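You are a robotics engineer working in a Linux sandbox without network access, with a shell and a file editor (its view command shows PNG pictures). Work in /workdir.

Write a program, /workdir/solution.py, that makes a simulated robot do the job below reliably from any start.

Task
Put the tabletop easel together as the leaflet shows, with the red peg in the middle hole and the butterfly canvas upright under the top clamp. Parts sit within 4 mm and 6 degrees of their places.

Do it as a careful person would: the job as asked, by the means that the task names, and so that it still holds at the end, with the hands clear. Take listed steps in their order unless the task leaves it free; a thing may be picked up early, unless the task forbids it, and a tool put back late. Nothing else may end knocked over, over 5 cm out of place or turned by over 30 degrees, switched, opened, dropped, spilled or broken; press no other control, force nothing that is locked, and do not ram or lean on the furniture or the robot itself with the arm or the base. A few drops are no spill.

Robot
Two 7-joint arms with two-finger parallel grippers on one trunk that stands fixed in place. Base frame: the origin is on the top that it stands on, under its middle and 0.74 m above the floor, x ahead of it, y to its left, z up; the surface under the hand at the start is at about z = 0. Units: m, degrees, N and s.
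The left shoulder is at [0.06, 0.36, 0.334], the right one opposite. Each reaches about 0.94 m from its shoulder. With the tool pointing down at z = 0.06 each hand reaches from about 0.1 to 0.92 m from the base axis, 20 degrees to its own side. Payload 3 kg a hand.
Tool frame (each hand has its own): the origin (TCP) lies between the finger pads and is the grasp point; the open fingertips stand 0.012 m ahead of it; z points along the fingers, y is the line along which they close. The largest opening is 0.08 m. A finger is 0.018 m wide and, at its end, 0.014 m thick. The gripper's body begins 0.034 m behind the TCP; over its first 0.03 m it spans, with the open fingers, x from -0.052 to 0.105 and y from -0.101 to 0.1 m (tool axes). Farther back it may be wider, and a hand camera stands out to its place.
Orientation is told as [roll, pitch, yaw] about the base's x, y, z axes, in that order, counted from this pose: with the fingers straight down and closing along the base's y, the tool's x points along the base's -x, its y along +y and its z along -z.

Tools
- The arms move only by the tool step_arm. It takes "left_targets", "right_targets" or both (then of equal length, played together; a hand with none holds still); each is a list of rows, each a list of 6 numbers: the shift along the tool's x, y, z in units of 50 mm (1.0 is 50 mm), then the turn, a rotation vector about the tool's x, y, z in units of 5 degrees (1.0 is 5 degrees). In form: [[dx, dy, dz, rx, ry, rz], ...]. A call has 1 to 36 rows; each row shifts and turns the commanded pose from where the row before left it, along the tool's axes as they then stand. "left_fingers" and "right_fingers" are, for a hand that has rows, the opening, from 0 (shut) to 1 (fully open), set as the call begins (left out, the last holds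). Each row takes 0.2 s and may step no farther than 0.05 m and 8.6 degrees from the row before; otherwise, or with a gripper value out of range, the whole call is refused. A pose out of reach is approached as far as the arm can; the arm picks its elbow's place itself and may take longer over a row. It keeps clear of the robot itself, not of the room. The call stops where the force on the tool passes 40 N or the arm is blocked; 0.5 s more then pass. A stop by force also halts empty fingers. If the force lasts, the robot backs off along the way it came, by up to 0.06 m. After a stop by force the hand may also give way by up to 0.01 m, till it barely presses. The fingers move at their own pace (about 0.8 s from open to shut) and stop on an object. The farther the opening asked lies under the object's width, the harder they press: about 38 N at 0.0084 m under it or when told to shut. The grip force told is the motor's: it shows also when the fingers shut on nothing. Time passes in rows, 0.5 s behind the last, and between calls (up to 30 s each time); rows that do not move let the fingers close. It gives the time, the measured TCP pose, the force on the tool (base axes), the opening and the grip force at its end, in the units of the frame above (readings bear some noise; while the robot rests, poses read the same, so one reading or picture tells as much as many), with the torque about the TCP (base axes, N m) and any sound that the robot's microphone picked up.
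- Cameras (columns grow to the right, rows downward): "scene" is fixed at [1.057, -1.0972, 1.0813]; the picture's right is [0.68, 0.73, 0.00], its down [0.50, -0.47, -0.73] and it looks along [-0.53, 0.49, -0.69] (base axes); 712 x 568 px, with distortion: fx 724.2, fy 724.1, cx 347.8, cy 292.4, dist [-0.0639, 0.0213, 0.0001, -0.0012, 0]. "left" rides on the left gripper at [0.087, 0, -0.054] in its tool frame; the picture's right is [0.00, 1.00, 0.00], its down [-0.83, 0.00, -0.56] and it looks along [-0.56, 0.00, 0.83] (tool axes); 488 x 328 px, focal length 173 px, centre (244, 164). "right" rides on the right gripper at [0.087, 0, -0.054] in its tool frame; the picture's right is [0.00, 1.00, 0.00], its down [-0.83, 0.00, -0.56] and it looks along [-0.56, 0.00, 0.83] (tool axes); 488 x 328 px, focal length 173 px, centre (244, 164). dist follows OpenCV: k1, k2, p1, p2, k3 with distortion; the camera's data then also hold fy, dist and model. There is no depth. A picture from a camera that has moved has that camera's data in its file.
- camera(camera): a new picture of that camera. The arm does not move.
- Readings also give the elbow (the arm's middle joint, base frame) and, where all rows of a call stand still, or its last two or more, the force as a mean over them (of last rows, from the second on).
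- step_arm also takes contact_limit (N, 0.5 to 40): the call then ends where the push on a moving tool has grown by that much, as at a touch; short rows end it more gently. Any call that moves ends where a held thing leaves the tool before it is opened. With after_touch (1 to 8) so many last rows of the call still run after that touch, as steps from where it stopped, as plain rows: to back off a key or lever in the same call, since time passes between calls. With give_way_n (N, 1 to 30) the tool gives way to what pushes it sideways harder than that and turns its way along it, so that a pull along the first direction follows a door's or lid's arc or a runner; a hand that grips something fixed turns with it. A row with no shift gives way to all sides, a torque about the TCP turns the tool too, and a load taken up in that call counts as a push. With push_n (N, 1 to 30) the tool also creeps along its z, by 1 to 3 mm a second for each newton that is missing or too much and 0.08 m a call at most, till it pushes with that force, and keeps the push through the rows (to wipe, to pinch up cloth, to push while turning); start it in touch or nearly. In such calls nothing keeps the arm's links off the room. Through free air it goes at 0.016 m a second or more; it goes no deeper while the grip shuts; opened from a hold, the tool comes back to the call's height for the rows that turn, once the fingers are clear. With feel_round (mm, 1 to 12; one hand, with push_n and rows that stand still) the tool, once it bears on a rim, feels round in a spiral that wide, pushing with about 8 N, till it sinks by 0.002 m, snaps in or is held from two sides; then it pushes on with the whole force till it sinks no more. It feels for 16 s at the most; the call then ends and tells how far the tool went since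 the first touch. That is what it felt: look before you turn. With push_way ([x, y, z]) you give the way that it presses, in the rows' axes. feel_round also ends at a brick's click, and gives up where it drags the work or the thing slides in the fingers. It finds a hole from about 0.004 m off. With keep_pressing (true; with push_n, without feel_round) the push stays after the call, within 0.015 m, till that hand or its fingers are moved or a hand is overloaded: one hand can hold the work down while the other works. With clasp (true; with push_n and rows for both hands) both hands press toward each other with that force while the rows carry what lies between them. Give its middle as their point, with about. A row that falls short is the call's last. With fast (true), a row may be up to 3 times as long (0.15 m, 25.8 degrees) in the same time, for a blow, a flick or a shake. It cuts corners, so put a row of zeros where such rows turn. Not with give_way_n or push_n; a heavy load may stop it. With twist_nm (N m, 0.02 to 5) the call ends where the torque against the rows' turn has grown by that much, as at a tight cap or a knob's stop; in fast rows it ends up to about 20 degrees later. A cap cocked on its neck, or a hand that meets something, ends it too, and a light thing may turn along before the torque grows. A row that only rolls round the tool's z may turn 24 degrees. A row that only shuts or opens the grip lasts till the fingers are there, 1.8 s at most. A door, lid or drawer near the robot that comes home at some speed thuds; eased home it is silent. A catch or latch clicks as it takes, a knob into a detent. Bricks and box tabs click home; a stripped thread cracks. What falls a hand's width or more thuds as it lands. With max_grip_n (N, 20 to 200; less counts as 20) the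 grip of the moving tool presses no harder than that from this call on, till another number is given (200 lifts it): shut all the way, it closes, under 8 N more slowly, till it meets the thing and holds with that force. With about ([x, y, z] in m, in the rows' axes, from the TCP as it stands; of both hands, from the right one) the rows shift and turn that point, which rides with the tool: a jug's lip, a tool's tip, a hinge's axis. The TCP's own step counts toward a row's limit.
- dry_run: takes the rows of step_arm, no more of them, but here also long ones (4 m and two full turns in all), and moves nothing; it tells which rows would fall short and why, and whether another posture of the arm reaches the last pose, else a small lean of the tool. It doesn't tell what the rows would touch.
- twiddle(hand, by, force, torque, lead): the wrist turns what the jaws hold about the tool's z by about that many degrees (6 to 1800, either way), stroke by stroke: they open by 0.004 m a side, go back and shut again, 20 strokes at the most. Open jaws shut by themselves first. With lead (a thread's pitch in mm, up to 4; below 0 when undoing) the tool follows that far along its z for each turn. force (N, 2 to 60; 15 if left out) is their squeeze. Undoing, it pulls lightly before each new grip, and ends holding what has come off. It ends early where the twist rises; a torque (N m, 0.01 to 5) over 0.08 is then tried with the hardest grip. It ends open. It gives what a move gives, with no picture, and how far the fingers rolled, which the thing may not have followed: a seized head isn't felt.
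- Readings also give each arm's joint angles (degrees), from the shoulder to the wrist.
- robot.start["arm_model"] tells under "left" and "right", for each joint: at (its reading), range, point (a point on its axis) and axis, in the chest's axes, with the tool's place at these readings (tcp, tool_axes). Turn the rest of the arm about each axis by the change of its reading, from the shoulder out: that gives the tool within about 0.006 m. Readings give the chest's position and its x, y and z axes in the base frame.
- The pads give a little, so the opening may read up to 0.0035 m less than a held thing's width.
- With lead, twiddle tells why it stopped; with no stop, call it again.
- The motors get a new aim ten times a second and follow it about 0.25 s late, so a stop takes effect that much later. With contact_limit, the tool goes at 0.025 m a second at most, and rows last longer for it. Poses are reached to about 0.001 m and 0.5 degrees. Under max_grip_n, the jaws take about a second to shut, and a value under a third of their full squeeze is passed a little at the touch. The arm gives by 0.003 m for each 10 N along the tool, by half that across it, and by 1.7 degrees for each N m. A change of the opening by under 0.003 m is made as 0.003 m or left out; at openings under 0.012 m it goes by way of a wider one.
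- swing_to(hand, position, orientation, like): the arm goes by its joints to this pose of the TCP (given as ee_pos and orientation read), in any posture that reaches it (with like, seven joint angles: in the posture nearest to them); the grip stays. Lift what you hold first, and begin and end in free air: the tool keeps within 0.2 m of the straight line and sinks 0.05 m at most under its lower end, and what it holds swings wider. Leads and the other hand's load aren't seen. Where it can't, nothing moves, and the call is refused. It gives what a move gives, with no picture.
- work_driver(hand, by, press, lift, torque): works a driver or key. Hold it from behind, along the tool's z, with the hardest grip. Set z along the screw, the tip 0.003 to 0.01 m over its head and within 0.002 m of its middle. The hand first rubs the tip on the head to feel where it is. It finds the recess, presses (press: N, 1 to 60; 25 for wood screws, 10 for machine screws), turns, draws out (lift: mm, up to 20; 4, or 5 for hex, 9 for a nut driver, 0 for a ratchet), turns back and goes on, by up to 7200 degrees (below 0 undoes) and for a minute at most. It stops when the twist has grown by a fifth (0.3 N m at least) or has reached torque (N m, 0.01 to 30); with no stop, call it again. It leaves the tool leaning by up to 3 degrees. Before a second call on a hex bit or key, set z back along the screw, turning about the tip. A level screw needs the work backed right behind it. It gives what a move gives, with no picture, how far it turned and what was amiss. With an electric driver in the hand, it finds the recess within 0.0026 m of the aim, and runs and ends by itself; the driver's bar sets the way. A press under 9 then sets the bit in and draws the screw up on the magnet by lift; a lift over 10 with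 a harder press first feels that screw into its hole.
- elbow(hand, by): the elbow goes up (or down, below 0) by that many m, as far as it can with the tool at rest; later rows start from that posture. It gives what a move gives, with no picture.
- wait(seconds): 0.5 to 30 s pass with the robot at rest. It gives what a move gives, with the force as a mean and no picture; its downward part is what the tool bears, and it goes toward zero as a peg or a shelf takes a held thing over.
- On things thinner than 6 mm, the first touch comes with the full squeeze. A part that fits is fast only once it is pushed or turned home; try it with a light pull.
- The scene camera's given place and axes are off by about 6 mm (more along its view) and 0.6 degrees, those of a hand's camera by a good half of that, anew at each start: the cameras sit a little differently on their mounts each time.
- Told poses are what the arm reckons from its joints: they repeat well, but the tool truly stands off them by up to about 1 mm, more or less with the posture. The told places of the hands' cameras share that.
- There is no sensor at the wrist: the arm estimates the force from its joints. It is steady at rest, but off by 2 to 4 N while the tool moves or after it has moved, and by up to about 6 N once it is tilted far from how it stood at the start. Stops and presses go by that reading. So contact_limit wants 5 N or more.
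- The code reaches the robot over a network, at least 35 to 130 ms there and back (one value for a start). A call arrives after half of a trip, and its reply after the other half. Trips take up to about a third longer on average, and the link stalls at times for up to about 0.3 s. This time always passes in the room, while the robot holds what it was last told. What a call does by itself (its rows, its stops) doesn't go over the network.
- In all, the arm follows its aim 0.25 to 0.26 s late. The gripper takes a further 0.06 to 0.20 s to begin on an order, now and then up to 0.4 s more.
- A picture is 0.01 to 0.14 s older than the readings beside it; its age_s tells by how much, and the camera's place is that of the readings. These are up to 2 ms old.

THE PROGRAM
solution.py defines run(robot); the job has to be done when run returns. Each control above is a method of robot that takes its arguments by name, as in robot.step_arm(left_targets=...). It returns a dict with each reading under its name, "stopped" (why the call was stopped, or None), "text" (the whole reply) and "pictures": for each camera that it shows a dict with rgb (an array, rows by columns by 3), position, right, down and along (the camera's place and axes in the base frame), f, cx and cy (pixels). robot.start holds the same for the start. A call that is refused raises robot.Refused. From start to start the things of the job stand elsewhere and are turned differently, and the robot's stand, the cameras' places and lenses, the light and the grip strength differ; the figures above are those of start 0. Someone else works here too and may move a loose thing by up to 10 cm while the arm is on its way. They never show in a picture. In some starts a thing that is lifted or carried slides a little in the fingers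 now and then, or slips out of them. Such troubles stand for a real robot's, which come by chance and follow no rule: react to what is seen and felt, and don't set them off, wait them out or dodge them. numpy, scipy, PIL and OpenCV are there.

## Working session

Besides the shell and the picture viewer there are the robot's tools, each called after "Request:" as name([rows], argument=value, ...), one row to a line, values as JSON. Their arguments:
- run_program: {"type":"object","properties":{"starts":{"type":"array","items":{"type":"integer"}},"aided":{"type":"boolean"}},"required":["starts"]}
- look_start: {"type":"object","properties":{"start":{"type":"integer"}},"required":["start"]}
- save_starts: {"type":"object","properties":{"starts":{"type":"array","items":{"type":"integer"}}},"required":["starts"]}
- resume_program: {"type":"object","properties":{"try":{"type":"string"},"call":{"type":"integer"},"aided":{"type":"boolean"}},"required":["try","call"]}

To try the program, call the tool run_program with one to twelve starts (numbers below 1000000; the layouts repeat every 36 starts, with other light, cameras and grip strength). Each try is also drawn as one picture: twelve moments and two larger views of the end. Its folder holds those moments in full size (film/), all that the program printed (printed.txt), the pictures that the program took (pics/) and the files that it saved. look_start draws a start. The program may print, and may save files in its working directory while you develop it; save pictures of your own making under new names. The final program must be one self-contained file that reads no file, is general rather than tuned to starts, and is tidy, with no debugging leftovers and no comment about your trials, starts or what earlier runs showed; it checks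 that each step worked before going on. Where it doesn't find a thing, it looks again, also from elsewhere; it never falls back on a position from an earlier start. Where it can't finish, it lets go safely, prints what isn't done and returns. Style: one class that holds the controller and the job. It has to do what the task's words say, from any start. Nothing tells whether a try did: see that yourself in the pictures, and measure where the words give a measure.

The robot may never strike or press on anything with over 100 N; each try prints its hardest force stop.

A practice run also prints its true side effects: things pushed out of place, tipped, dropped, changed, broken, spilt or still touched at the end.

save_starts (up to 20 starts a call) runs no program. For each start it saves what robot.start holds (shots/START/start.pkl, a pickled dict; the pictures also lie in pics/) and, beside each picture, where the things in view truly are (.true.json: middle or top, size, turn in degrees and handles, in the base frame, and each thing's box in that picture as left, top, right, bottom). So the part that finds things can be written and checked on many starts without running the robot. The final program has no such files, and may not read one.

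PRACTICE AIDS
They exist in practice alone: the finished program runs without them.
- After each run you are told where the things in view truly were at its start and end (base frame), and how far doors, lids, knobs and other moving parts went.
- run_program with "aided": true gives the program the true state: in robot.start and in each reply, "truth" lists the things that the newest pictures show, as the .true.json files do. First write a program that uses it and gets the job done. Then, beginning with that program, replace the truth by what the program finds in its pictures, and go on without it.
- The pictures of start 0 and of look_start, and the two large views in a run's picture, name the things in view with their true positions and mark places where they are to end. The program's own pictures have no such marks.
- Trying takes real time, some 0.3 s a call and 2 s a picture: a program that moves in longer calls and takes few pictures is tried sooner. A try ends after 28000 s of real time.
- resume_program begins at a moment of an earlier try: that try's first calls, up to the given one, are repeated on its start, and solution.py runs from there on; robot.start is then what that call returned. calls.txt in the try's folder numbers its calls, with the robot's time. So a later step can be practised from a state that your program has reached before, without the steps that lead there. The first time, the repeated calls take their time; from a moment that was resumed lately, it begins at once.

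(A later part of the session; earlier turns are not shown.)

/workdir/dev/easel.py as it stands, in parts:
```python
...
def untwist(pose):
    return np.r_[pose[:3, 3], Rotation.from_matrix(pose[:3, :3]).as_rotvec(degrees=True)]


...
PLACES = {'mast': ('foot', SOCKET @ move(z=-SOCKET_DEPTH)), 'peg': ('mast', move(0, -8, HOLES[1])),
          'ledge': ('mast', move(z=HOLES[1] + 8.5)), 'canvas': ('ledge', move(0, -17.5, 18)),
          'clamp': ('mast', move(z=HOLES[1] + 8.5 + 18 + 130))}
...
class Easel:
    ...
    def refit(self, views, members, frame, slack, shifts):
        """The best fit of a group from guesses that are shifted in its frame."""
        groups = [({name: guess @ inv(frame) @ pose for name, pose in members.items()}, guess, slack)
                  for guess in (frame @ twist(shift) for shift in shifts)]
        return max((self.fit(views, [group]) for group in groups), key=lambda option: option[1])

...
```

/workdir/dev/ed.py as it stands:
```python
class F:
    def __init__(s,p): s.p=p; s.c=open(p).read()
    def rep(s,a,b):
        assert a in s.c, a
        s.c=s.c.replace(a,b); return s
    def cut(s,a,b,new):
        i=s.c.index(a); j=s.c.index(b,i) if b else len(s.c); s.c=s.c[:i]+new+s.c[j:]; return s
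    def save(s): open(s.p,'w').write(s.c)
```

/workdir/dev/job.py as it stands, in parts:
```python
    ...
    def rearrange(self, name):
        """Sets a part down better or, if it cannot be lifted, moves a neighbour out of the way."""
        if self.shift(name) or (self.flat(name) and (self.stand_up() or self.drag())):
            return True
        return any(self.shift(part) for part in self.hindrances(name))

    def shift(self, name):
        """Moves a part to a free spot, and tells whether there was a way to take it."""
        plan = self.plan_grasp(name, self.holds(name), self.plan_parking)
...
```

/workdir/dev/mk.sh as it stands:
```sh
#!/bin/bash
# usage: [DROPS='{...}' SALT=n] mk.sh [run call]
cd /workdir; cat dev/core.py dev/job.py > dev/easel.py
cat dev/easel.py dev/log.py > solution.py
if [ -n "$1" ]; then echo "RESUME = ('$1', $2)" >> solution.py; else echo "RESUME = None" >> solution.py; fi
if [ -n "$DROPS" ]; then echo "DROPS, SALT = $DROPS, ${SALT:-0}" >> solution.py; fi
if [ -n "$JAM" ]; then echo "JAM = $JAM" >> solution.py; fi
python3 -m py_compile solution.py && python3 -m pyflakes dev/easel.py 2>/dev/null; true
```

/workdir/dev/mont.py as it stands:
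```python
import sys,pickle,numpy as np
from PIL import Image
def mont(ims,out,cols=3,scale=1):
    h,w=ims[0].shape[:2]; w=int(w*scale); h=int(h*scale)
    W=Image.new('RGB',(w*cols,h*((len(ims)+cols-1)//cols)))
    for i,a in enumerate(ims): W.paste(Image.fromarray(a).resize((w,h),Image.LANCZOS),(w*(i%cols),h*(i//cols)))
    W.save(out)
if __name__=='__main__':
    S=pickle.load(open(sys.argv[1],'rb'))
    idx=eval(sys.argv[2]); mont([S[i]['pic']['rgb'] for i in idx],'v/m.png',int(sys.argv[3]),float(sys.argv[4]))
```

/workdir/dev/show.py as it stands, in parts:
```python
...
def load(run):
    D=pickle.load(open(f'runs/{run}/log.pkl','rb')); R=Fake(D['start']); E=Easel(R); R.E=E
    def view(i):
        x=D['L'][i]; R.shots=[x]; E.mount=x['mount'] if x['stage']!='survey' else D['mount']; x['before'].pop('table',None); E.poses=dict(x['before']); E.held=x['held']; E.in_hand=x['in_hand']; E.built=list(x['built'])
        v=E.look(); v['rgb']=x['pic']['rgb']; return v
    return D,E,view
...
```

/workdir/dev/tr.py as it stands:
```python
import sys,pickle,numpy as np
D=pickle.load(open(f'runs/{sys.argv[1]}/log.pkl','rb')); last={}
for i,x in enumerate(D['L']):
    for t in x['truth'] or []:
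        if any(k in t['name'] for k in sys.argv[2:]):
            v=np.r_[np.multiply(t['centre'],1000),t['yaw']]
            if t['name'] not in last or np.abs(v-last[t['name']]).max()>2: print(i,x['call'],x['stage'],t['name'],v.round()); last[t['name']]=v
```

```bash
cd /workdir; grep -n "JAM\|PROBE\|TROUBLE\|STOP\|SOUND\|refit\|BEGIN" runs/062_start134/notes.txt | cut -c1-200
```

```text
1:[105 put ledge] BEGIN
3:[106 put ledge] PROBE advance 1
4:[107 put ledge] PROBE advance 4
5:[108 put ledge] PROBE advance 8
6:[109 put ledge] PROBE advance 10
7:[110 measure_load] PROBE load 0.75 0.76
8:[110 measure_load] PROBE slid [ 0.2 -0.9 -0.  -0.1 -0.4  0.1] 0.75
9:[110 put ledge] JAM
14:[112 put ledge] PROBE lower 185.5 [  0.4   1.  186.4] False
15:[113 put ledge] STOP row 3 : the force on the tool changed by as much as was asked; the commanded pose now l [-2.1, -1.8, 1.5] w 31.9 28.6 at [ 458. -746.  335.] t 267.8
16:[113 put ledge] slide err [-0.2  0.1  0.7  0.2  0.6  0.1] F [-2.1, -1.8, 1.5] w 31.9 q [-20  22 -21  89 -11 100 -56] STOPPED
17:[113 put ledge] PROBE lower 181.5 [  0.6   0.2 184.3] True
19:[114 put ledge] PROBE lower 181.5 [  0.3   0.1 183.5] False
21:[115 put ledge] PROBE lower 5 [0.1 0.1 5.8] False
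23:[116 put ledge] PROBE lower -10 [ 0.1  0.5 -9.1] False
27:[119 release ledge] refit v [1] 0.85 ledge [-0.2 -0.1 -1.5  0.9  2.1  0.4]
28:[119 release ledge] PROBE misplacement ledge 0.44 0.85
29:[119 pick_up canvas] BEGIN
43:[129 put canvas] BEGIN
45:[130 put canvas] PROBE advance 3
46:[131 put canvas] PROBE advance 8
47:[132 put canvas] PROBE advance 13
48:[134 put canvas] PROBE advance 2
49:[135 put canvas] PROBE advance 12
51:[137 measure_load] PROBE load 0.87 0.87
52:[137 measure_load] PROBE slid [ 0.1 -0.5 -0.1 -0.1  0.1  0. ] 0.87
56:[139 put canvas] STOP row 13 : the force on the tool changed by as much as was asked; the commanded pose now  [-1.3, 1.6, 2.5] w 16.6 28.3 at [ 350. -750.  251.] t 337.6
57:[139 put canvas] slide err [-0.5  0.7 -0.   0.1  0.4 -0.3] F [-1.3, 1.6, 2.5] w 16.6 q [-35  -2 -31 137  53  59  73] STOPPED
58:[139 put canvas] PROBE lower -10 [-0.4  0.3 -1.4] True
62:[142 release canvas] refit v [6] 0.74 canvas [-0.4  0.4 -0.2 -0.2 -0.1  0.1]
63:[142 release canvas] PROBE misplacement canvas 0.22 0.74
64:[142 pick_up clamp] BEGIN
79:[154 put clamp] BEGIN
81:[155 put clamp] PROBE advance 4
82:[156 put clamp] PROBE advance 15
83:[158 put clamp] PROBE advance 19
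84:[160 put clamp] PROBE advance 12
85:[161 measure_load] PROBE load 0.74 0.77
86:[161 measure_load] PROBE slid [ 0.1 -0.5  0.  -0.   1.  -0.4] 0.77
87:[161 put clamp] JAM
92:[163 put clamp] PROBE lower 37.5 [-0.2  0.1 37.9] False
93:[164 put clamp] STOP row 3 : the force on the tool changed by as much as was asked; the commanded pose now l [0.3, 0.1, 0.6] w 54.5 29.0 at [ 392. -768.  322.] t 409.4
94:[164 put clamp] slide err [ 0.   0.2  0.1 -0.2  0.2 -0. ] F [0.3, 0.1, 0.6] w 54.5 q [-50   1  -7 119  18  68 107] STOPPED
95:[164 put clamp] PROBE lower 33.5 [-0.1  0.2 37. ] True
97:[165 put clamp] PROBE lower 33.5 [-0.2 -0.2 36.7] False
98:[166 put clamp] STOP row 2 : the force on the tool changed by as much as was asked; the commanded pose now l [-0.7, -0.1, 1.1] w 54.5 29.2 at [ 392. -768.  321.] t 411.7
99:[166 put clamp] slide err [-0.1 -0.   0.1 -0.3  0.2 -0.2] F [-0.7, -0.1, 1.1] w 54.5 q [-50   0  -7 119  18  68 107] STOPPED
100:[166 put clamp] PROBE lower 5 [-0.1 -0.  35.6] True
101:[167 put clamp] STOP row 3 : the force on the tool changed by as much as was asked; the commanded pose now l [-0.5, 1.1, 1.1] w 54.5 28.8 at [ 392. -768.  321.] t 412.9
102:[167 put clamp] slide err [ 0.1  0.4 -0.   0.1 -0.1 -0. ] F [-0.5, 1.1, 1.1] w 54.5 q [-49   1  -7 119  18  68 107] STOPPED
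103:[167 put clamp] PROBE lower 5 [-0.1  0.3 35.7] True
105:[169 put clamp] STOP row 2 : the force on the tool changed by as much as was asked; the commanded pose now l [-1.2, -0.9, 1.7] w 54.5 28.5 at [ 393. -768.  322.] t 414.8
106:[169 put clamp] slide err [ 0.2  0.3  0.   0.2  0.  -0.1] F [-1.2, -0.9, 1.7] w 54.5 q [-49   2  -7 117  15  70 109] STOPPED
107:[169 put clamp] PROBE lower 5 [-0.3  0.4 36.2] True
109:[171 put clamp] STOP row 3 : the force on the tool changed by as much as was asked; the commanded pose now l [-0.6, 0.2, 0.2] w 54.5 28.9 at [ 392. -767.  320.] t 417.0
110:[171 put clamp] slide err [ 0.2 -0.  -0.   0.2 -0.2 -0.2] F [-0.6, 0.2, 0.2] w 54.5 q [-49   0  -7 120  20  68 106] STOPPED
111:[171 put clamp] PROBE lower 5 [-0.1 -0.3 34.9] True
113:[173 put clamp] STOP row 2 : the force on the tool changed by as much as was asked; the commanded pose now l [-0.5, -0.6, 2.2] w 54.5 29.1 at [ 393. -768.  323.] t 419.1
114:[173 put clamp] slide err [-0.2  0.5 -0.  -0.1 -0.3 -0.1] F [-0.5, -0.6, 2.2] w 54.5 q [-48   2  -7 116  12  71 111] STOPPED
115:[173 put clamp] PROBE lower 5 [ 0.5  0.5 36.8] True
117:[175 put clamp] STOP row 3 : the force on the tool changed by as much as was asked; the commanded pose now l [-0.4, 0.6, 0.1] w 54.5 29.0 at [ 391. -767.  318.] t 421.5
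118:[175 put clamp] slide err [-0.  -0.2  0.1 -0.1  0.2 -0.1] F [-0.4, 0.6, 0.1] w 54.5 q [-49   0  -8 121  23  66 104] STOPPED
119:[175 put clamp] PROBE lower 5 [-0.1 -0.1 33.5] True
121:[177 put clamp] STOP row 2 : the force on the tool changed by as much as was asked; the commanded pose now l [-0.2, -0.7, 1.2] w 54.5 29.0 at [ 393. -768.  320.] t 423.6
122:[177 put clamp] slide err [ 0.4  0.2  0.1 -0.2  0.   0.1] F [-0.2, -0.7, 1.2] w 54.5 q [-48   1  -8 119  18  68 107] STOPPED
123:[177 put clamp] PROBE lower 5 [-0.5  0.3 34.5] True
127:[180 release clamp] refit v [11] 0.57 clamp [ 1.   0.3 34.4 -0.1 -2.2  0.9]
128:[180 release clamp] PROBE misplacement clamp 8.60 0.57
132:[185 release clamp] refit v [12] 0.46 clamp [ 0.1 -0.  32.6 -1.1 -1.  -0.2]
133:[185 release clamp] PROBE misplacement clamp 8.18 0.46
136:[187 release clamp] refit v [13] 0.51 clamp [-0.2 -0.   6.9 -0.4 -0.3 -0.4]
137:[187 release clamp] PROBE misplacement clamp 1.73 0.51
142:[195 put clamp] TROUBLE the clamp did not go into its place
143:[195 start] PROBE entry
144:[196 put clamp] BEGIN
147:[198 put clamp] PROBE advance 5
148:[199 put clamp] PROBE advance 9
149:[200 put clamp] PROBE advance 17
150:[202 put clamp] PROBE advance 8
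151:[203 measure_load] PROBE load 0.16 0.73
152:[203 measure_load] PROBE slid [-2.7 -0.6  7.9 -0.3 -0.5  0.5] 0.73
154:[203 put clamp] refit v [15] 0.65 foot+mast+peg+ledge+canvas [-0.6 -3.3 -0.4  0.4  0.1  0.2]
158:[205 put clamp] PROBE lower 37.5 [ 0.  -0.2 36.9] False
160:[206 put clamp] PROBE lower 33.5 [-0.9 -0.1 33.7] False
162:[207 put clamp] PROBE lower 5 [-0.2  0.6  4.7] False
163:[208 put clamp] STOP row 8 : the force on the tool changed by as much as was asked; the commanded pose now l [-2.0, 0.1, 2.8] w 54.0 28.7 at [ 391. -760.  294.] t 485.5
164:[208 put clamp] slide err [-0.1  0.5 -0.  -0.   0.  -0.1] F [-2.0, 0.1, 2.8] w 54.0 q [-59   1   4 123  19  64 105] STOPPED
165:[208 put clamp] PROBE lower -10 [ 0.   0.6 -1.5] True
168:[211 release clamp] refit v [16] 0.67 foot+mast+peg+ledge+canvas [ 0.1 -0.4 -0.4  0.4 -0.  -0. ]
170:[211 release clamp] refit v [16] 0.70 clamp [-0.  -0.  -0.8  0.6 -0.8  0.4]
171:[211 release clamp] PROBE misplacement clamp 0.23 0.70
172:[211 inspect] BEGIN
175:[216 inspect] refit v [17] 0.68 foot+mast+peg+ledge+canvas+clamp [ 1.1  2.8 -1.9  0.1 -0.   0.1]
177:[216 inspect] refit v [17] 0.68 mast [ 0.  -0.   0.2  0.3 -0.3 -0. ]
178:[216 inspect] PROBE misplacement mast 0.26 0.68
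179:[216 inspect] refit v [17] 0.70 peg [ 0.2 -2.4  0.  -0.   0.   0.2]
180:[216 inspect] PROBE misplacement peg 0.59 0.70
181:[216 inspect] refit v [17] 0.72 ledge [-0.3  0.  -0.1  0.4 -0.5 -0.6]
182:[216 inspect] PROBE misplacement ledge 0.15 0.72
183:[216 inspect] refit v [17] 0.76 canvas [-0.4  0.8  0.3 -0.7 -0.1  1.3]
184:[216 inspect] PROBE misplacement canvas 0.43 0.76
185:[216 inspect] refit v [17] 0.71 clamp [ 0.2 -0.  -0.3 -0.7 -0.4  0. ]
186:[216 inspect] PROBE misplacement clamp 0.13 0.71
```

```bash
cd /workdir; sed -n 124,143p runs/062_start134/notes.txt | cut -c1-200; python3 dev/tr.py 062_start134 clamp | cut -c1-200; OMP_NUM_THREADS=1 python3 dev/show.py 062_start134 "[11,12,13,14]" 2 1.5
```

```text
[179 release clamp] slide err [-0.1  0.3  0.3  0.2 -0.   0.1] F [-0.8, 0.0, 0.2] w 68.5 q [-49   0  -9 112  17  77 108] 
[180 release clamp] fit v [11] 0.68 foot+mast+peg+ledge+canvas [ 0.4  0.3 -0.3  0.1 -0.  -0.1]
[180 release clamp] fit v [11] 0.69 mast+peg+ledge+canvas [ 0.  -0.   0.   0.  -0.2 -0.2]
[180 release clamp] refit v [11] 0.57 clamp [ 1.   0.3 34.4 -0.1 -2.2  0.9]
[180 release clamp] PROBE misplacement clamp 8.60 0.57
[180 release clamp] route None [1.04, 0.0] [[382, -783, 377], [350, -747, 475], [390, -719, 475], [435, -584, 325], [428, -538, 300]] 1.6
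[185 release clamp] fit v [12] 0.71 foot+mast+peg+ledge+canvas [ 1.1  3.1 -0.9  0.  -0.   0.1]
[185 release clamp] fit v [12] 0.71 mast+peg+ledge+canvas [ 0.  -0.   0.   1.2 -0.4  1.1]
[185 release clamp] refit v [12] 0.46 clamp [ 0.1 -0.  32.6 -1.1 -1.  -0.2]
[185 release clamp] PROBE misplacement clamp 8.18 0.46
[187 release clamp] fit v [13] 0.69 foot+mast+peg+ledge+canvas [-0.5 -0.4 -1.3  0.1 -0.   0.2]
[187 release clamp] fit v [13] 0.68 mast+peg+ledge+canvas [ 0.  -0.  -0.   1.  -0.   0.7]
[187 release clamp] refit v [13] 0.51 clamp [-0.2 -0.   6.9 -0.4 -0.3 -0.4]
[187 release clamp] PROBE misplacement clamp 1.73 0.51
[187 release clamp] route None [1.24, 0.0] [[362, -563, 300], [388, -473, 336], [446, -519, 407], [457, -608, 405], [380, -776, 360]] 1.8
[192 release clamp] slide err [ 0.2 -0.2  0.1  0.  -0.  -0.1] F [0.2, -0.1, 2.1] w 68.5 q [-40  -1 -18 116  17  73 107] 
[193 release clamp] slide err [ 0.  -0.3  0.  -0.  -0.  -0.1] F [-0.9, -0.7, 0.4] w 68.5 q [-38   1 -17 122  19  64 106] 
[195 put clamp] slide err [ 0.5  0.1 -0.1 -0.  -0.  -0.1] F [-1.2, 0.3, -0.4] w 54.0 q [-39   0 -18 117  17  71 108] 
[195 put clamp] TROUBLE the clamp did not go into its place
[195 start] PROBE entry
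0 110 put ledge top clamp [ 405. -196.   20.   91.]
10 161 put clamp top clamp [ 386. -682.  350. -169.]
11 180 release clamp top clamp [ 402. -764.  308. -167.]
14 196 start top clamp [ 402. -765.  319. -169.]
15 203 put clamp top clamp [ 379. -659.  344. -169.]
16 211 release clamp top clamp [ 400. -754.  272. -169.]
```

View /workdir/v/m.png

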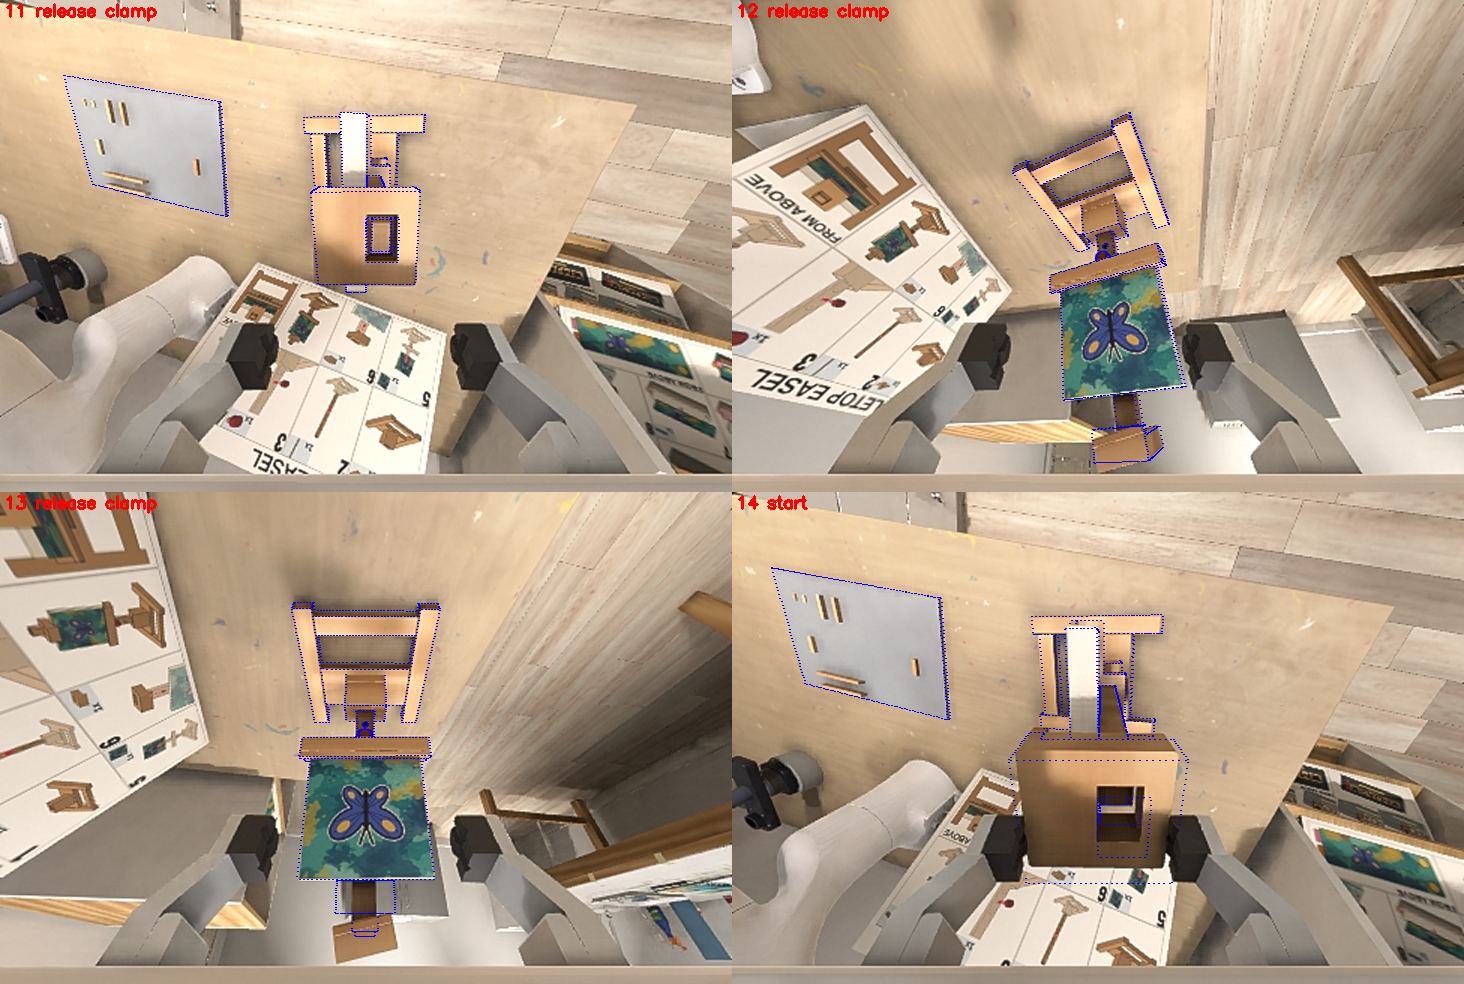

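```bash
cd /workdir; python3 - <<'P'
import sys; sys.path.insert(0,'dev')
from ed import F
F('dev/job.py').rep("""                return True
        if not seen:
""","""                return True
            if seen and error > 2:
                break
        if not seen:
""").save()
P
JAM="dict(ledge=-15,clamp=-16)" dev/mk.sh 058_start134 105; tail -3 solution.py
```

```text
        print('built', len(E.built), 'cpu', round(time.process_time() - E.t0))
RESUME = ('058_start134', 105)
JAM = dict(ledge=-15,clamp=-16)
```

Request:
resume_program(try="058_start134", call=105, aided=true)

```text
start 134: the program ran to its end; ended at 961 s after 294 calls; force stops 0; side effects: none; picture: runs/063_start134/film.png
truly, at the start (base frame, m): easel foot middle [0.347, -0.625, 0.035], turned 141.0 degrees; easel mast middle [0.33, -0.249, 0.021], turned -179.0 degrees; ledge peg middle [0.396, -0.128, 0.015], turned 91.0 degrees; canvas ledge middle [0.449, -0.346, 0.019], turned -109.0 degrees; butterfly canvas middle [0.264, -0.191, 0.071], turned 91.0 degrees; top clamp middle [0.405, -0.196, 0.02], turned 91.0 degrees; easel parts board middle [0.345, -0.249, 0.01], turned 91.0 degrees
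truly, at the end (base frame, m): easel foot middle [0.386, -0.691, 0.035], turned -169.0 degrees; easel mast middle [0.396, -0.741, 0.169], turned -169.0 degrees; ledge peg middle [0.392, -0.721, 0.114], turned -162.0 degrees; canvas ledge middle [0.393, -0.725, 0.135], turned -169.0 degrees; butterfly canvas middle [0.393, -0.732, 0.205], turned -169.0 degrees; top clamp middle [0.398, -0.754, 0.273], turned -169.0 degrees; easel parts board middle [0.345, -0.249, 0.01], turned 91.0 degrees
Setback: the ledge did not stay in its place.
Setback: the fingers did not close on the clamp.
The easel is put together.
built 6 cpu 211
```

```bash
cd /workdir; grep -n "JAM\|PROBE [lmfs]\|TROUBLE\|SOUND\|refit\|BEGIN\|grip" runs/063_start134/notes.txt | cut -c1-180; python3 dev/tr.py 063_start134 ledge clamp | cut -c1-200
```

```text
1:[105 put ledge] BEGIN
7:[110 measure_load] PROBE load 0.74 0.74
8:[110 measure_load] PROBE slid [ 0.2 -0.9 -0.  -0.1 -0.5  0.1] 0.74
9:[110 put ledge] JAM
14:[112 put ledge] PROBE lower 185.5 [  0.7  -0.3 185.5] False
16:[113 put ledge] PROBE lower 181.5 [ -0.6  -0.4 184. ] False
19:[114 put ledge] PROBE lower 5 [  0.   -0.3 180.6] True
22:[115 put ledge] PROBE lower 5 [  0.6  -0.  150.7] True
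26:[117 put ledge] PROBE lower 5 [  0.1  -0.8 140.5] True
29:[119 put ledge] PROBE lower 5 [ 0.6 -0.6  5.5] False
31:[120 put ledge] PROBE lower -10 [-0.4 -0.8 -9. ] False
35:[123 release ledge] refit v [1] 0.17 ledge [-0.1  0.4 -2.  -0.6  0.2  0.8]
36:[123 release ledge] PROBE misplacement ledge 0.49 0.17
40:[128 release ledge] refit v [2] 0.08 ledge [-0.  -0.1 -3.1  0.5  0.9 -0.4]
41:[128 release ledge] PROBE misplacement ledge 0.80 0.08
44:[130 release ledge] refit v [3] 0.11 ledge [ 0.  -0.  -0.3  0.2  0.4 -0.1]
45:[130 release ledge] PROBE misplacement ledge 0.09 0.11
46:[130 release ledge] TROUBLE the ledge did not stay in its place
49:[133 pick_up ledge] BEGIN
50:[133 find ledge] BEGIN
51:[139 search] refit v [5, 6] 0.82 ledge [-0.   0.   0.  -0.1 -0.  -0. ]
52:[139 search] refit v [5, 6] 0.59 ledge [-0.1  0.   0.2 -0.4  0.1 -0.1]
53:[139 search] refit v [5, 6] 0.55 ledge [ 1.  -2.2 -1.5  3.   0.8  1.1]
54:[139 search] refit v [5, 6] 0.58 ledge [  4.3   0.6 -10.2   5.5  -0.9   1.7]
55:[139 search] PROBE found 0.82
57:[151 search] refit v [7, 8, 9, 10] 0.85 ledge [-0.  -0.   0.  -0.   0.1  0. ]
58:[151 search] refit v [7, 8, 9, 10] 0.85 ledge [-0. -0.  0. -0.  0.  0.]
59:[151 search] refit v [7, 8, 9, 10] 0.60 ledge [-0.9 -0.2  3.  -1.8  7.1 -0. ]
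60:[151 search] refit v [7, 8, 9, 10] 0.50 ledge [-0.  -0.  -0.1  0.   0.  -0. ]
61:[151 search] PROBE found 0.85
62:[151 pick_up ledge] grip plan_placing 0
63:[151 pick_up ledge] grip plan_parking [  0.  16.   1.  35.  35. -85.] [0. 0. 0.] 48 60 [-15.  51.  -7.  83. -22.  93. -27.] 25
77:[163 park ledge] grip plan_placing 0
78:[163 park ledge] grip plan_placing 0
79:[163 park ledge] grip plan_placing 0
80:[163 park ledge] grip plan_placing 0
81:[163 park ledge] grip plan_placing 0
82:[163 park ledge] grip plan_placing 0
83:[163 park ledge] grip plan_placing 0
84:[163 park ledge] grip plan_placing 0
85:[163 park ledge] grip plan_placing 0
86:[163 park ledge] grip plan_placing 0
87:[163 park ledge] grip plan_placing 0
88:[163 park ledge] grip plan_placing 0
89:[163 park ledge] grip plan_placing 0
90:[163 park ledge] grip plan_placing 0
91:[163 park ledge] grip plan_placing 0
92:[163 park ledge] grip plan_placing 0
93:[163 park ledge] grip plan_placing 0
94:[163 park ledge] grip plan_placing 0
95:[163 park ledge] grip plan_placing 0
96:[163 park ledge] grip plan_placing 0
97:[163 park ledge] grip plan_placing 0
98:[163 park ledge] grip plan_placing 0
99:[163 park ledge] grip plan_placing 0
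100:[163 park ledge] grip plan_placing 0
101:[163 park ledge] grip plan_placing 0
102:[163 park ledge] grip plan_placing 0
103:[163 park ledge] grip plan_placing 0
104:[163 park ledge] grip plan_placing 0
105:[163 park ledge] grip plan_placing 0
106:[163 park ledge] grip plan_placing 0
107:[163 park ledge] grip plan_placing 0
108:[163 park ledge] grip plan_placing 0
109:[163 park ledge] grip plan_placing 0
110:[163 park ledge] grip plan_placing 0
111:[163 park ledge] grip plan_placing 0
112:[163 park ledge] grip plan_placing 0
124:[173 find ledge] BEGIN
127:[187 search] refit v [14, 15] 0.70 ledge [ 0.  -0.  -0.  -0.1 -0.1 -0. ]
128:[187 search] refit v [14, 15] 0.70 ledge [ 0.  -0.  -0.  -0.  -0.1 -0. ]
129:[187 search] refit v [14, 15] 0.61 ledge [-0.9  1.2 -0.3  3.3  2.3  0.4]
130:[187 search] refit v [14, 15] 0.43 ledge [ 13.3   5.7 -24.8  -0.3 -10.7  -0.6]
131:[187 search] PROBE found 0.70
134:[201 search] refit v [16, 17, 18, 19] 0.76 ledge [-0. -0.  0. -0.  0.  0.]
135:[201 search] refit v [16, 17, 18, 19] 0.76 ledge [-0. -0. -0. -0.  0.  0.]
136:[201 search] refit v [16, 17, 18, 19] 0.61 ledge [-0.1 -0.   0.   0.   0.1  0. ]
137:[201 search] refit v [16, 17, 18, 19] 0.34 ledge [ 0.1 -0.1 -0.   0.3  0.3  0.2]
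138:[201 search] PROBE found 0.76
139:[201 pick_up ledge] grip plan_placing 0
140:[201 pick_up ledge] grip plan_parking [   0.   12.   13.  101. -101.   42.] [0. 0. 0.] 48 70 [  14.   18.   24.  137.   54.   48. -143.] 14
154:[215 park ledge] grip plan_placing 1
155:[215 park ledge] grip plan_placing [-62. -20.  17. 166.   0.  69.] [0. 0. 0.] 32.2 54.2 [ 61.  34.  12. 111. -23.  81.   1.] 0
166:[224 find ledge] BEGIN
169:[235 search] refit v [23, 24] 0.74 ledge [ 0.   0.  -0.   0.  -0.1 -0. ]
170:[235 search] refit v [23, 24] 0.74 ledge [-0.  0. -0. -0. -0.  0.]
171:[235 search] refit v [23, 24] 0.74 ledge [-0.1 -0.1 -0.2 -0.   0.2 -0. ]
172:[235 search] refit v [23, 24] 0.70 ledge [-0.1 -0.1  0.3 -0.2  1.4  0.1]
173:[235 search] PROBE found 0.74
175:[246 search] refit v [25, 26, 27, 28] 0.76 ledge [-0. -0. -0. -0. -0. -0.]
176:[246 search] refit v [25, 26, 27, 28] 0.76 ledge [ 0.  0.  0. -0. -0.  0.]
177:[246 search] refit v [25, 26, 27, 28] 0.36 ledge [-0.1 -1.2 -1.5  4.1  0.5 -0. ]
178:[246 search] refit v [25, 26, 27, 28] 0.37 ledge [  1.9   0.1  -1.6   0.2 -11.8   1.4]
179:[246 search] PROBE found 0.76
180:[246 pick_up ledge] grip plan_placing [-62. -20.  17. 166.   0.  69.] [0. 0. 0.] 32.2 54.2 [ 58.  36.  14. 109. -21.  82.  -5.] 0
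193:[256 put ledge] BEGIN
199:[262 measure_load] PROBE load 0.76 0.77
200:[262 measure_load] PROBE slid [ 0.2 -1.  -0.5 -0.1 -0.6 -0. ] 0.76
205:[264 put ledge] PROBE lower 185.5 [ -0.4   0.1 185.9] False
207:[265 put ledge] PROBE lower 181.5 [ -0.5  -0.  181.2] False
209:[266 put ledge] PROBE lower 5 [-1.8  0.   5. ] False
212:[267 put ledge] PROBE lower -10 [-1.4  0.6 -2.7] True
216:[270 release ledge] refit v [33] 0.75 ledge [ 0.5 -0.1 -1.8  1.   0.   0.1]
217:[270 release ledge] PROBE misplacement ledge 0.54 0.75
218:[270 pick_up canvas] BEGIN
219:[270 pick_up canvas] grip plan_placing [  47.    0.  113.   -0. -138.   -0.] [0. 0. 0.] 17 39 [ 43.  -5.  17. 150. -20.  73. -20.] 0
232:[280 put canvas] BEGIN
239:[287 measure_load] PROBE load 0.86 0.86
240:[287 measure_load] PROBE slid [ 0.1 -0.5 -0.4 -0.  -0.1 -0. ] 0.86
246:[289 put canvas] PROBE lower -10 [ 0.4  0.5 -1.7] True
250:[292 release canvas] refit v [38] 0.82 canvas [ 0.8  0.5 -0.3 -0.3 -0.1 -0.1]
251:[292 release canvas] PROBE misplacement canvas 0.27 0.82
252:[292 pick_up clamp] BEGIN
253:[292 pick_up clamp] grip plan_placing [  12.   -8.   17.   -0. -148.   -0.] [0. 0. 0.] 55 77 [ 27.  12.   8. 145. -37.  49. -26.] 1
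267:[304 put clamp] BEGIN
274:[312 measure_load] PROBE load 0.75 0.75
275:[312 measure_load] PROBE slid [ 0.6 -0.5 -0.2  0.   0.3 -0. ] 0.75
276:[312 put clamp] JAM
281:[314 put clamp] PROBE lower 37.5 [ 0.4  0.4 37.8] False
284:[315 put clamp] PROBE lower 33.5 [ 0.9  0.7 37.1] True
287:[316 put clamp] PROBE lower 33.5 [ 0.7  0.6 36.9] True
291:[318 put clamp] PROBE lower 33.5 [ 0.5  0.6 36.3] True
294:[320 put clamp] PROBE lower 33.5 [ 0.6  0.2 37. ] False
297:[321 put clamp] PROBE lower 5 [ 0.8  0.8 36.1] True
300:[322 put clamp] PROBE lower 5 [ 0.6  0.4 36.2] True
304:[324 put clamp] PROBE lower 5 [ 0.2  0.3 36.3] True
308:[326 put clamp] PROBE lower 5 [ 0.2  0.5 36.4] True
312:[328 put clamp] PROBE lower 5 [ 0.1  0.1 35.3] True
316:[330 put clamp] PROBE lower 5 [ 0.2 -0.5 35.9] True
320:[332 put clamp] PROBE lower 5 [ 0.1 -0.3 35.9] True
323:[335 release clamp] refit v [43] 0.58 foot+mast+peg+ledge+canvas [-1.5  0.9 -0.2  0.2 -0.   0.4]
325:[335 release clamp] refit v [43] 0.45 clamp [ 2.  -0.4  8.7  0.2  1.9  0.4]
326:[335 release clamp] PROBE misplacement clamp 2.26 0.45
329:[339 release clamp] SOUND heard: thud
330:[339 release clamp] TROUBLE the fingers did not close on the clamp
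333:[342 pick_up clamp] BEGIN
334:[342 find clamp] BEGIN
338:[354 search] refit v [45, 46] 0.69 clamp [ 0.8  0.9 -0.7  6.1 -8.6 -3.3]
339:[354 search] refit v [45, 46] 0.55 clamp [ 0.2  0.3 -0.2  1.4 -2.4 -0.8]
340:[354 search] refit v [45, 46] 0.55 clamp [ 0.1 -0.   0.3  0.5 -0.1  0.1]
341:[354 search] refit v [45, 46] 0.51 clamp [-0.1  0.1 -0.4 -0.1  0.5  0. ]
342:[354 search] PROBE found 0.69
345:[368 search] refit v [47, 48, 49, 50] 0.80 clamp [ 0.  0.  0. -0.  0.  0.]
346:[368 search] refit v [47, 48, 49, 50] 0.80 clamp [-0.  0. -0.  0.  0. -0.]
347:[368 search] refit v [47, 48, 49, 50] 0.60 clamp [ 0.1  0.1  0.3  0.6 -0.8 -0.1]
348:[368 search] refit v [47, 48, 49, 50] 0.46 clamp [ 0.1  0.1 -0.   0.4 -0.3 -0.1]
349:[368 search] PROBE found 0.80
350:[368 pick_up clamp] grip plan_placing [   0.  -20.   17. -109. -109.  -31.] [0. 0. 0.] 52 74 [-38.  -3.  -9. 168. -53.  30. -29.] 1
364:[380 put clamp] BEGIN
370:[385 measure_load] PROBE load 0.78 0.78
371:[385 measure_load] PROBE slid [ 0.2 -0.4  0.1  0.3 -0.9  0.1] 0.78
376:[387 put clamp] PROBE lower 37.5 [-0.5 -0.1 37.8] False
378:[388 put clamp] PROBE lower 33.5 [-0.2 -0.9 33.1] False
380:[389 put clamp] PROBE lower 5 [0.2 0.1 5.4] False
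383:[390 put clamp] PROBE lower -10 [ 0.2 -0.6 -1.2] True
387:[393 release clamp] refit v [55] 0.69 clamp [-0.  -0.2  0.8  0.2  0.1 -0.4]
388:[393 release clamp] PROBE misplacement clamp 0.21 0.69
389:[393 inspect] BEGIN
393:[399 inspect] refit v [56] 0.70 mast [-0.   0.   0.2  0.2 -0.3 -0. ]
394:[399 inspect] PROBE misplacement mast 0.25 0.70
395:[399 inspect] refit v [56] 0.70 peg [ 0.1 -1.4  0.  -0.  -0.   0.1]
396:[399 inspect] PROBE misplacement peg 0.34 0.70
397:[399 inspect] refit v [56] 0.69 ledge [-0.3  0.1 -0.9  0.2  0.2 -0.5]
398:[399 inspect] PROBE misplacement ledge 0.26 0.69
399:[399 inspect] refit v [56] 0.79 canvas [ 0.8  0.2 -0.   0.1 -0.1  1.3]
400:[399 inspect] PROBE misplacement canvas 0.21 0.79
401:[399 inspect] refit v [56] 0.78 clamp [ 0.1 -0.   0.1 -0.4  0.2 -0.3]
402:[399 inspect] PROBE misplacement clamp 0.08 0.78
0 110 put ledge ledge peg [ 393. -720.  115. -163.]
0 110 put ledge canvas ledge [ 389. -684.  356. -170.]
0 110 put ledge top clamp [ 405. -196.   20.   91.]
1 123 release ledge canvas ledge [ 516. -652.    9.  103.]
14 182 find ledge canvas ledge [357.  -1.  28.  45.]
23 230 find ledge canvas ledge [261.   5.  13. -90.]
32 262 put ledge canvas ledge [ 385. -686.  357. -169.]
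33 270 release ledge canvas ledge [ 393. -726.  135. -169.]
42 312 put clamp top clamp [ 384. -682.  350. -169.]
43 335 release clamp top clamp [ 398. -764.  310. -174.]
44 340 start canvas ledge [ 394. -722.  136. -169.]
44 340 start top clamp [ 317. -570.   44.   83.]
45 349 find clamp canvas ledge [ 392. -725.  135. -169.]
45 349 find clamp top clamp [ 230. -585.    9.  123.]
54 385 put clamp top clamp [ 384. -681.  350. -169.]
55 393 release clamp top clamp [ 398. -754.  273. -169.]
```

View /workdir/runs/063_start134/film.png

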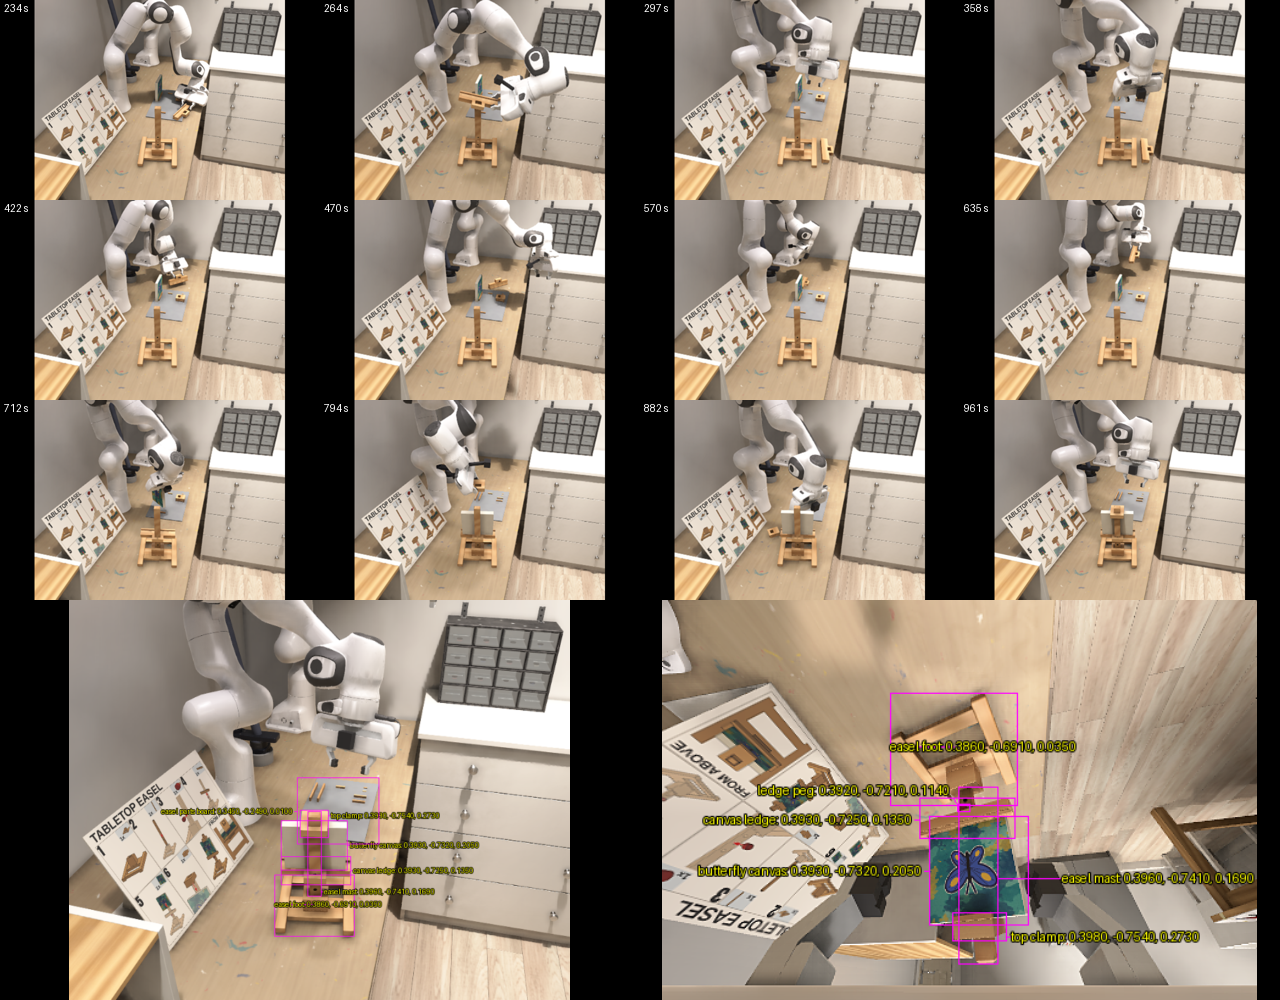

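```bash
cd /workdir; sed -n 1,60p dev/replay.py; sed -n 1,30p dev/show.py
```

```text
from show import *
import json,glob
from PIL import Image
def pics(run,E):
    out={}
    for f in sorted(glob.glob(f'runs/{run}/pics/*_right.json')):
        j=json.load(open(f)); cam=move(*np.multiply(j['position'],1000)); cam[:3,:3]=Rotation.from_matrix(np.c_[j['right'],j['down'],j['along']]).as_matrix()
        tool=cam@inv(E.mount); rgb=np.array(Image.open(f[:-4]+'png').convert('RGB'))
        out[int(f.split('/')[-1].split('_')[0])]={'rgb':rgb,'image':cv2.GaussianBlur(rgb.astype(np.float32),(0,0),0.6),'tool':tool,'f':j['f'],'centre':np.array([j['cx'],j['cy']])-0.5,'hand':tool@move(1.5,0,1.5)@np.r_[HAND,E.fingers(78,84)]}
    return out
from off import *
from mont import mont
def load(run):
    D=pickle.load(open(f'runs/{run}/log.pkl','rb')); R=Fake(D['start']); E=Easel(R); R.E=E
    def view(i):
        x=D['L'][i]; R.shots=[x]; E.mount=x['mount'] if x['stage']!='survey' else D['mount']; x['before'].pop('table',None); E.poses=dict(x['before']); E.held=x['held']; E.in_hand=x['in_hand']; E.built=list(x['built'])
        v=E.look(); v['rgb']=x['pic']['rgb']; return v
    return D,E,view
def draw(E,v,poses,scale=2):
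    im=cv2.resize(v['rgb'],None,fx=scale,fy=scale,interpolation=cv2.INTER_CUBIC)
    if not poses: return im
    boxes=np.concatenate([T@SHAPES[n] for n,T in poses.items()])
    for n,T in poses.items():
        e=E.visible(v,n,T,boxes)
        if len(e):
            for u,w in np.round((E.project(v,apply(T,e[:,0]))[0]+.5)*scale-.5).astype(int): im[w:w+1+(scale>2),u:u+2]=(0,0,255)
    return im
if __name__=='__main__':
    D,E,view=load(sys.argv[1]); ims=[]; sc=float(sys.argv[4]); crop=eval(sys.argv[5]) if len(sys.argv)>5 else None
    for i in eval(sys.argv[2]):
        v=view(i); x=D['L'][i]; P={**x['before'],**({x['held']:x['tool']@x['in_hand']} if x['held'] else {}),**x.get('after',{})}; P.pop('leaflet',None)
        im=draw(E,v,P,sc)
        if crop: im=im[int(crop[2]*sc):int(crop[3]*sc),int(crop[0]*sc):int(crop[1]*sc)]
        im=np.ascontiguousarray(im); cv2.putText(im,f"{i} {x['stage']}",(4,16),0,.55,(255,0,0),2); ims.append(im)
    mont(ims,'v/m.png',int(sys.argv[3]),1)
```

```bash
cd /workdir; cat > dev/t95.py <<'P'
from show import *
for run,ids in (('062_start134',[11,12,13,16]),('063_start134',[43,55])):
    D,E,view=load(run)
    for i in ids:
        v=view(i); E.poses.update({k:p for k,p in D['L'][i].get('after',{}).items() if k!='clamp'})
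        goal=E.poses['mast']@PLACES['clamp'][1]
        for rolls,sl in (((0,),1),((0,-6,6,-12,12),1),((0,-7,7,-14,14),3)):
            shifts=[(0,0,z,0,r,0) for z in np.arange(0,40,4) for r in (rolls if z else (0,))]
            poses,s=E.refit([v],{'clamp':goal},goal,(0.5,0.5,2,1,sl,1),shifts)
            print(run,i,rolls,round(s,2),untwist(inv(goal)@poses['clamp']).round(1))
P
OMP_NUM_THREADS=1 python3 dev/t95.py
```

```text
062_start134 11 (0,) 0.57 [ 1.   0.3 34.4 -0.1 -2.2  0.9]
062_start134 11 (0, -6, 6, -12, 12) 0.83 [  1.6   0.2  35.2  -0.  -10.    0.3]
062_start134 11 (0, -7, 7, -14, 14) 0.82 [ 1.2  0.2 35.6  0.1 -8.6  0.3]
062_start134 12 (0,) 0.46 [ 0.1 -0.  32.6 -1.1 -1.  -0.2]
062_start134 12 (0, -6, 6, -12, 12) 0.71 [  0.3  -0.1  35.7  -1.3 -11.3   0.4]
062_start134 12 (0, -7, 7, -14, 14) 0.72 [  0.4  -0.1  35.5  -1.4 -10.5   0.4]
062_start134 13 (0,) 0.51 [-0.2 -0.   6.9 -0.4 -0.3 -0.4]
062_start134 13 (0, -6, 6, -12, 12) 0.75 [  0.2   0.   36.3  -0.  -11.3   0.7]
062_start134 13 (0, -7, 7, -14, 14) 0.75 [  0.2   0.   36.3   0.  -11.1   0.6]
062_start134 16 (0,) 0.7 [-0.  -0.  -0.8  0.6 -0.8  0.4]
062_start134 16 (0, -6, 6, -12, 12) 0.7 [-0.  -0.  -0.8  0.6 -0.8  0.4]
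062_start134 16 (0, -7, 7, -14, 14) 0.71 [ 0.1 -0.  -0.8  0.6 -1.3  0.4]
063_start134 43 (0,) 0.45 [ 2.  -0.4  8.7  0.2  1.9  0.4]
063_start134 43 (0, -6, 6, -12, 12) 0.62 [ 1.9 -0.1 36.5 -0.1 14.1 -0.2]
063_start134 43 (0, -7, 7, -14, 14) 0.75 [ 0.7 -0.1 37.4 -0.  20.9 -0.3]
063_start134 55 (0,) 0.69 [-0.  -0.2  0.8  0.2  0.1 -0.4]
063_start134 55 (0, -6, 6, -12, 12) 0.69 [-0.  -0.2  0.8  0.2  0.1 -0.4]
063_start134 55 (0, -7, 7, -14, 14) 0.69 [-0.1 -0.2  0.9  0.2  0.4 -0.4]
```

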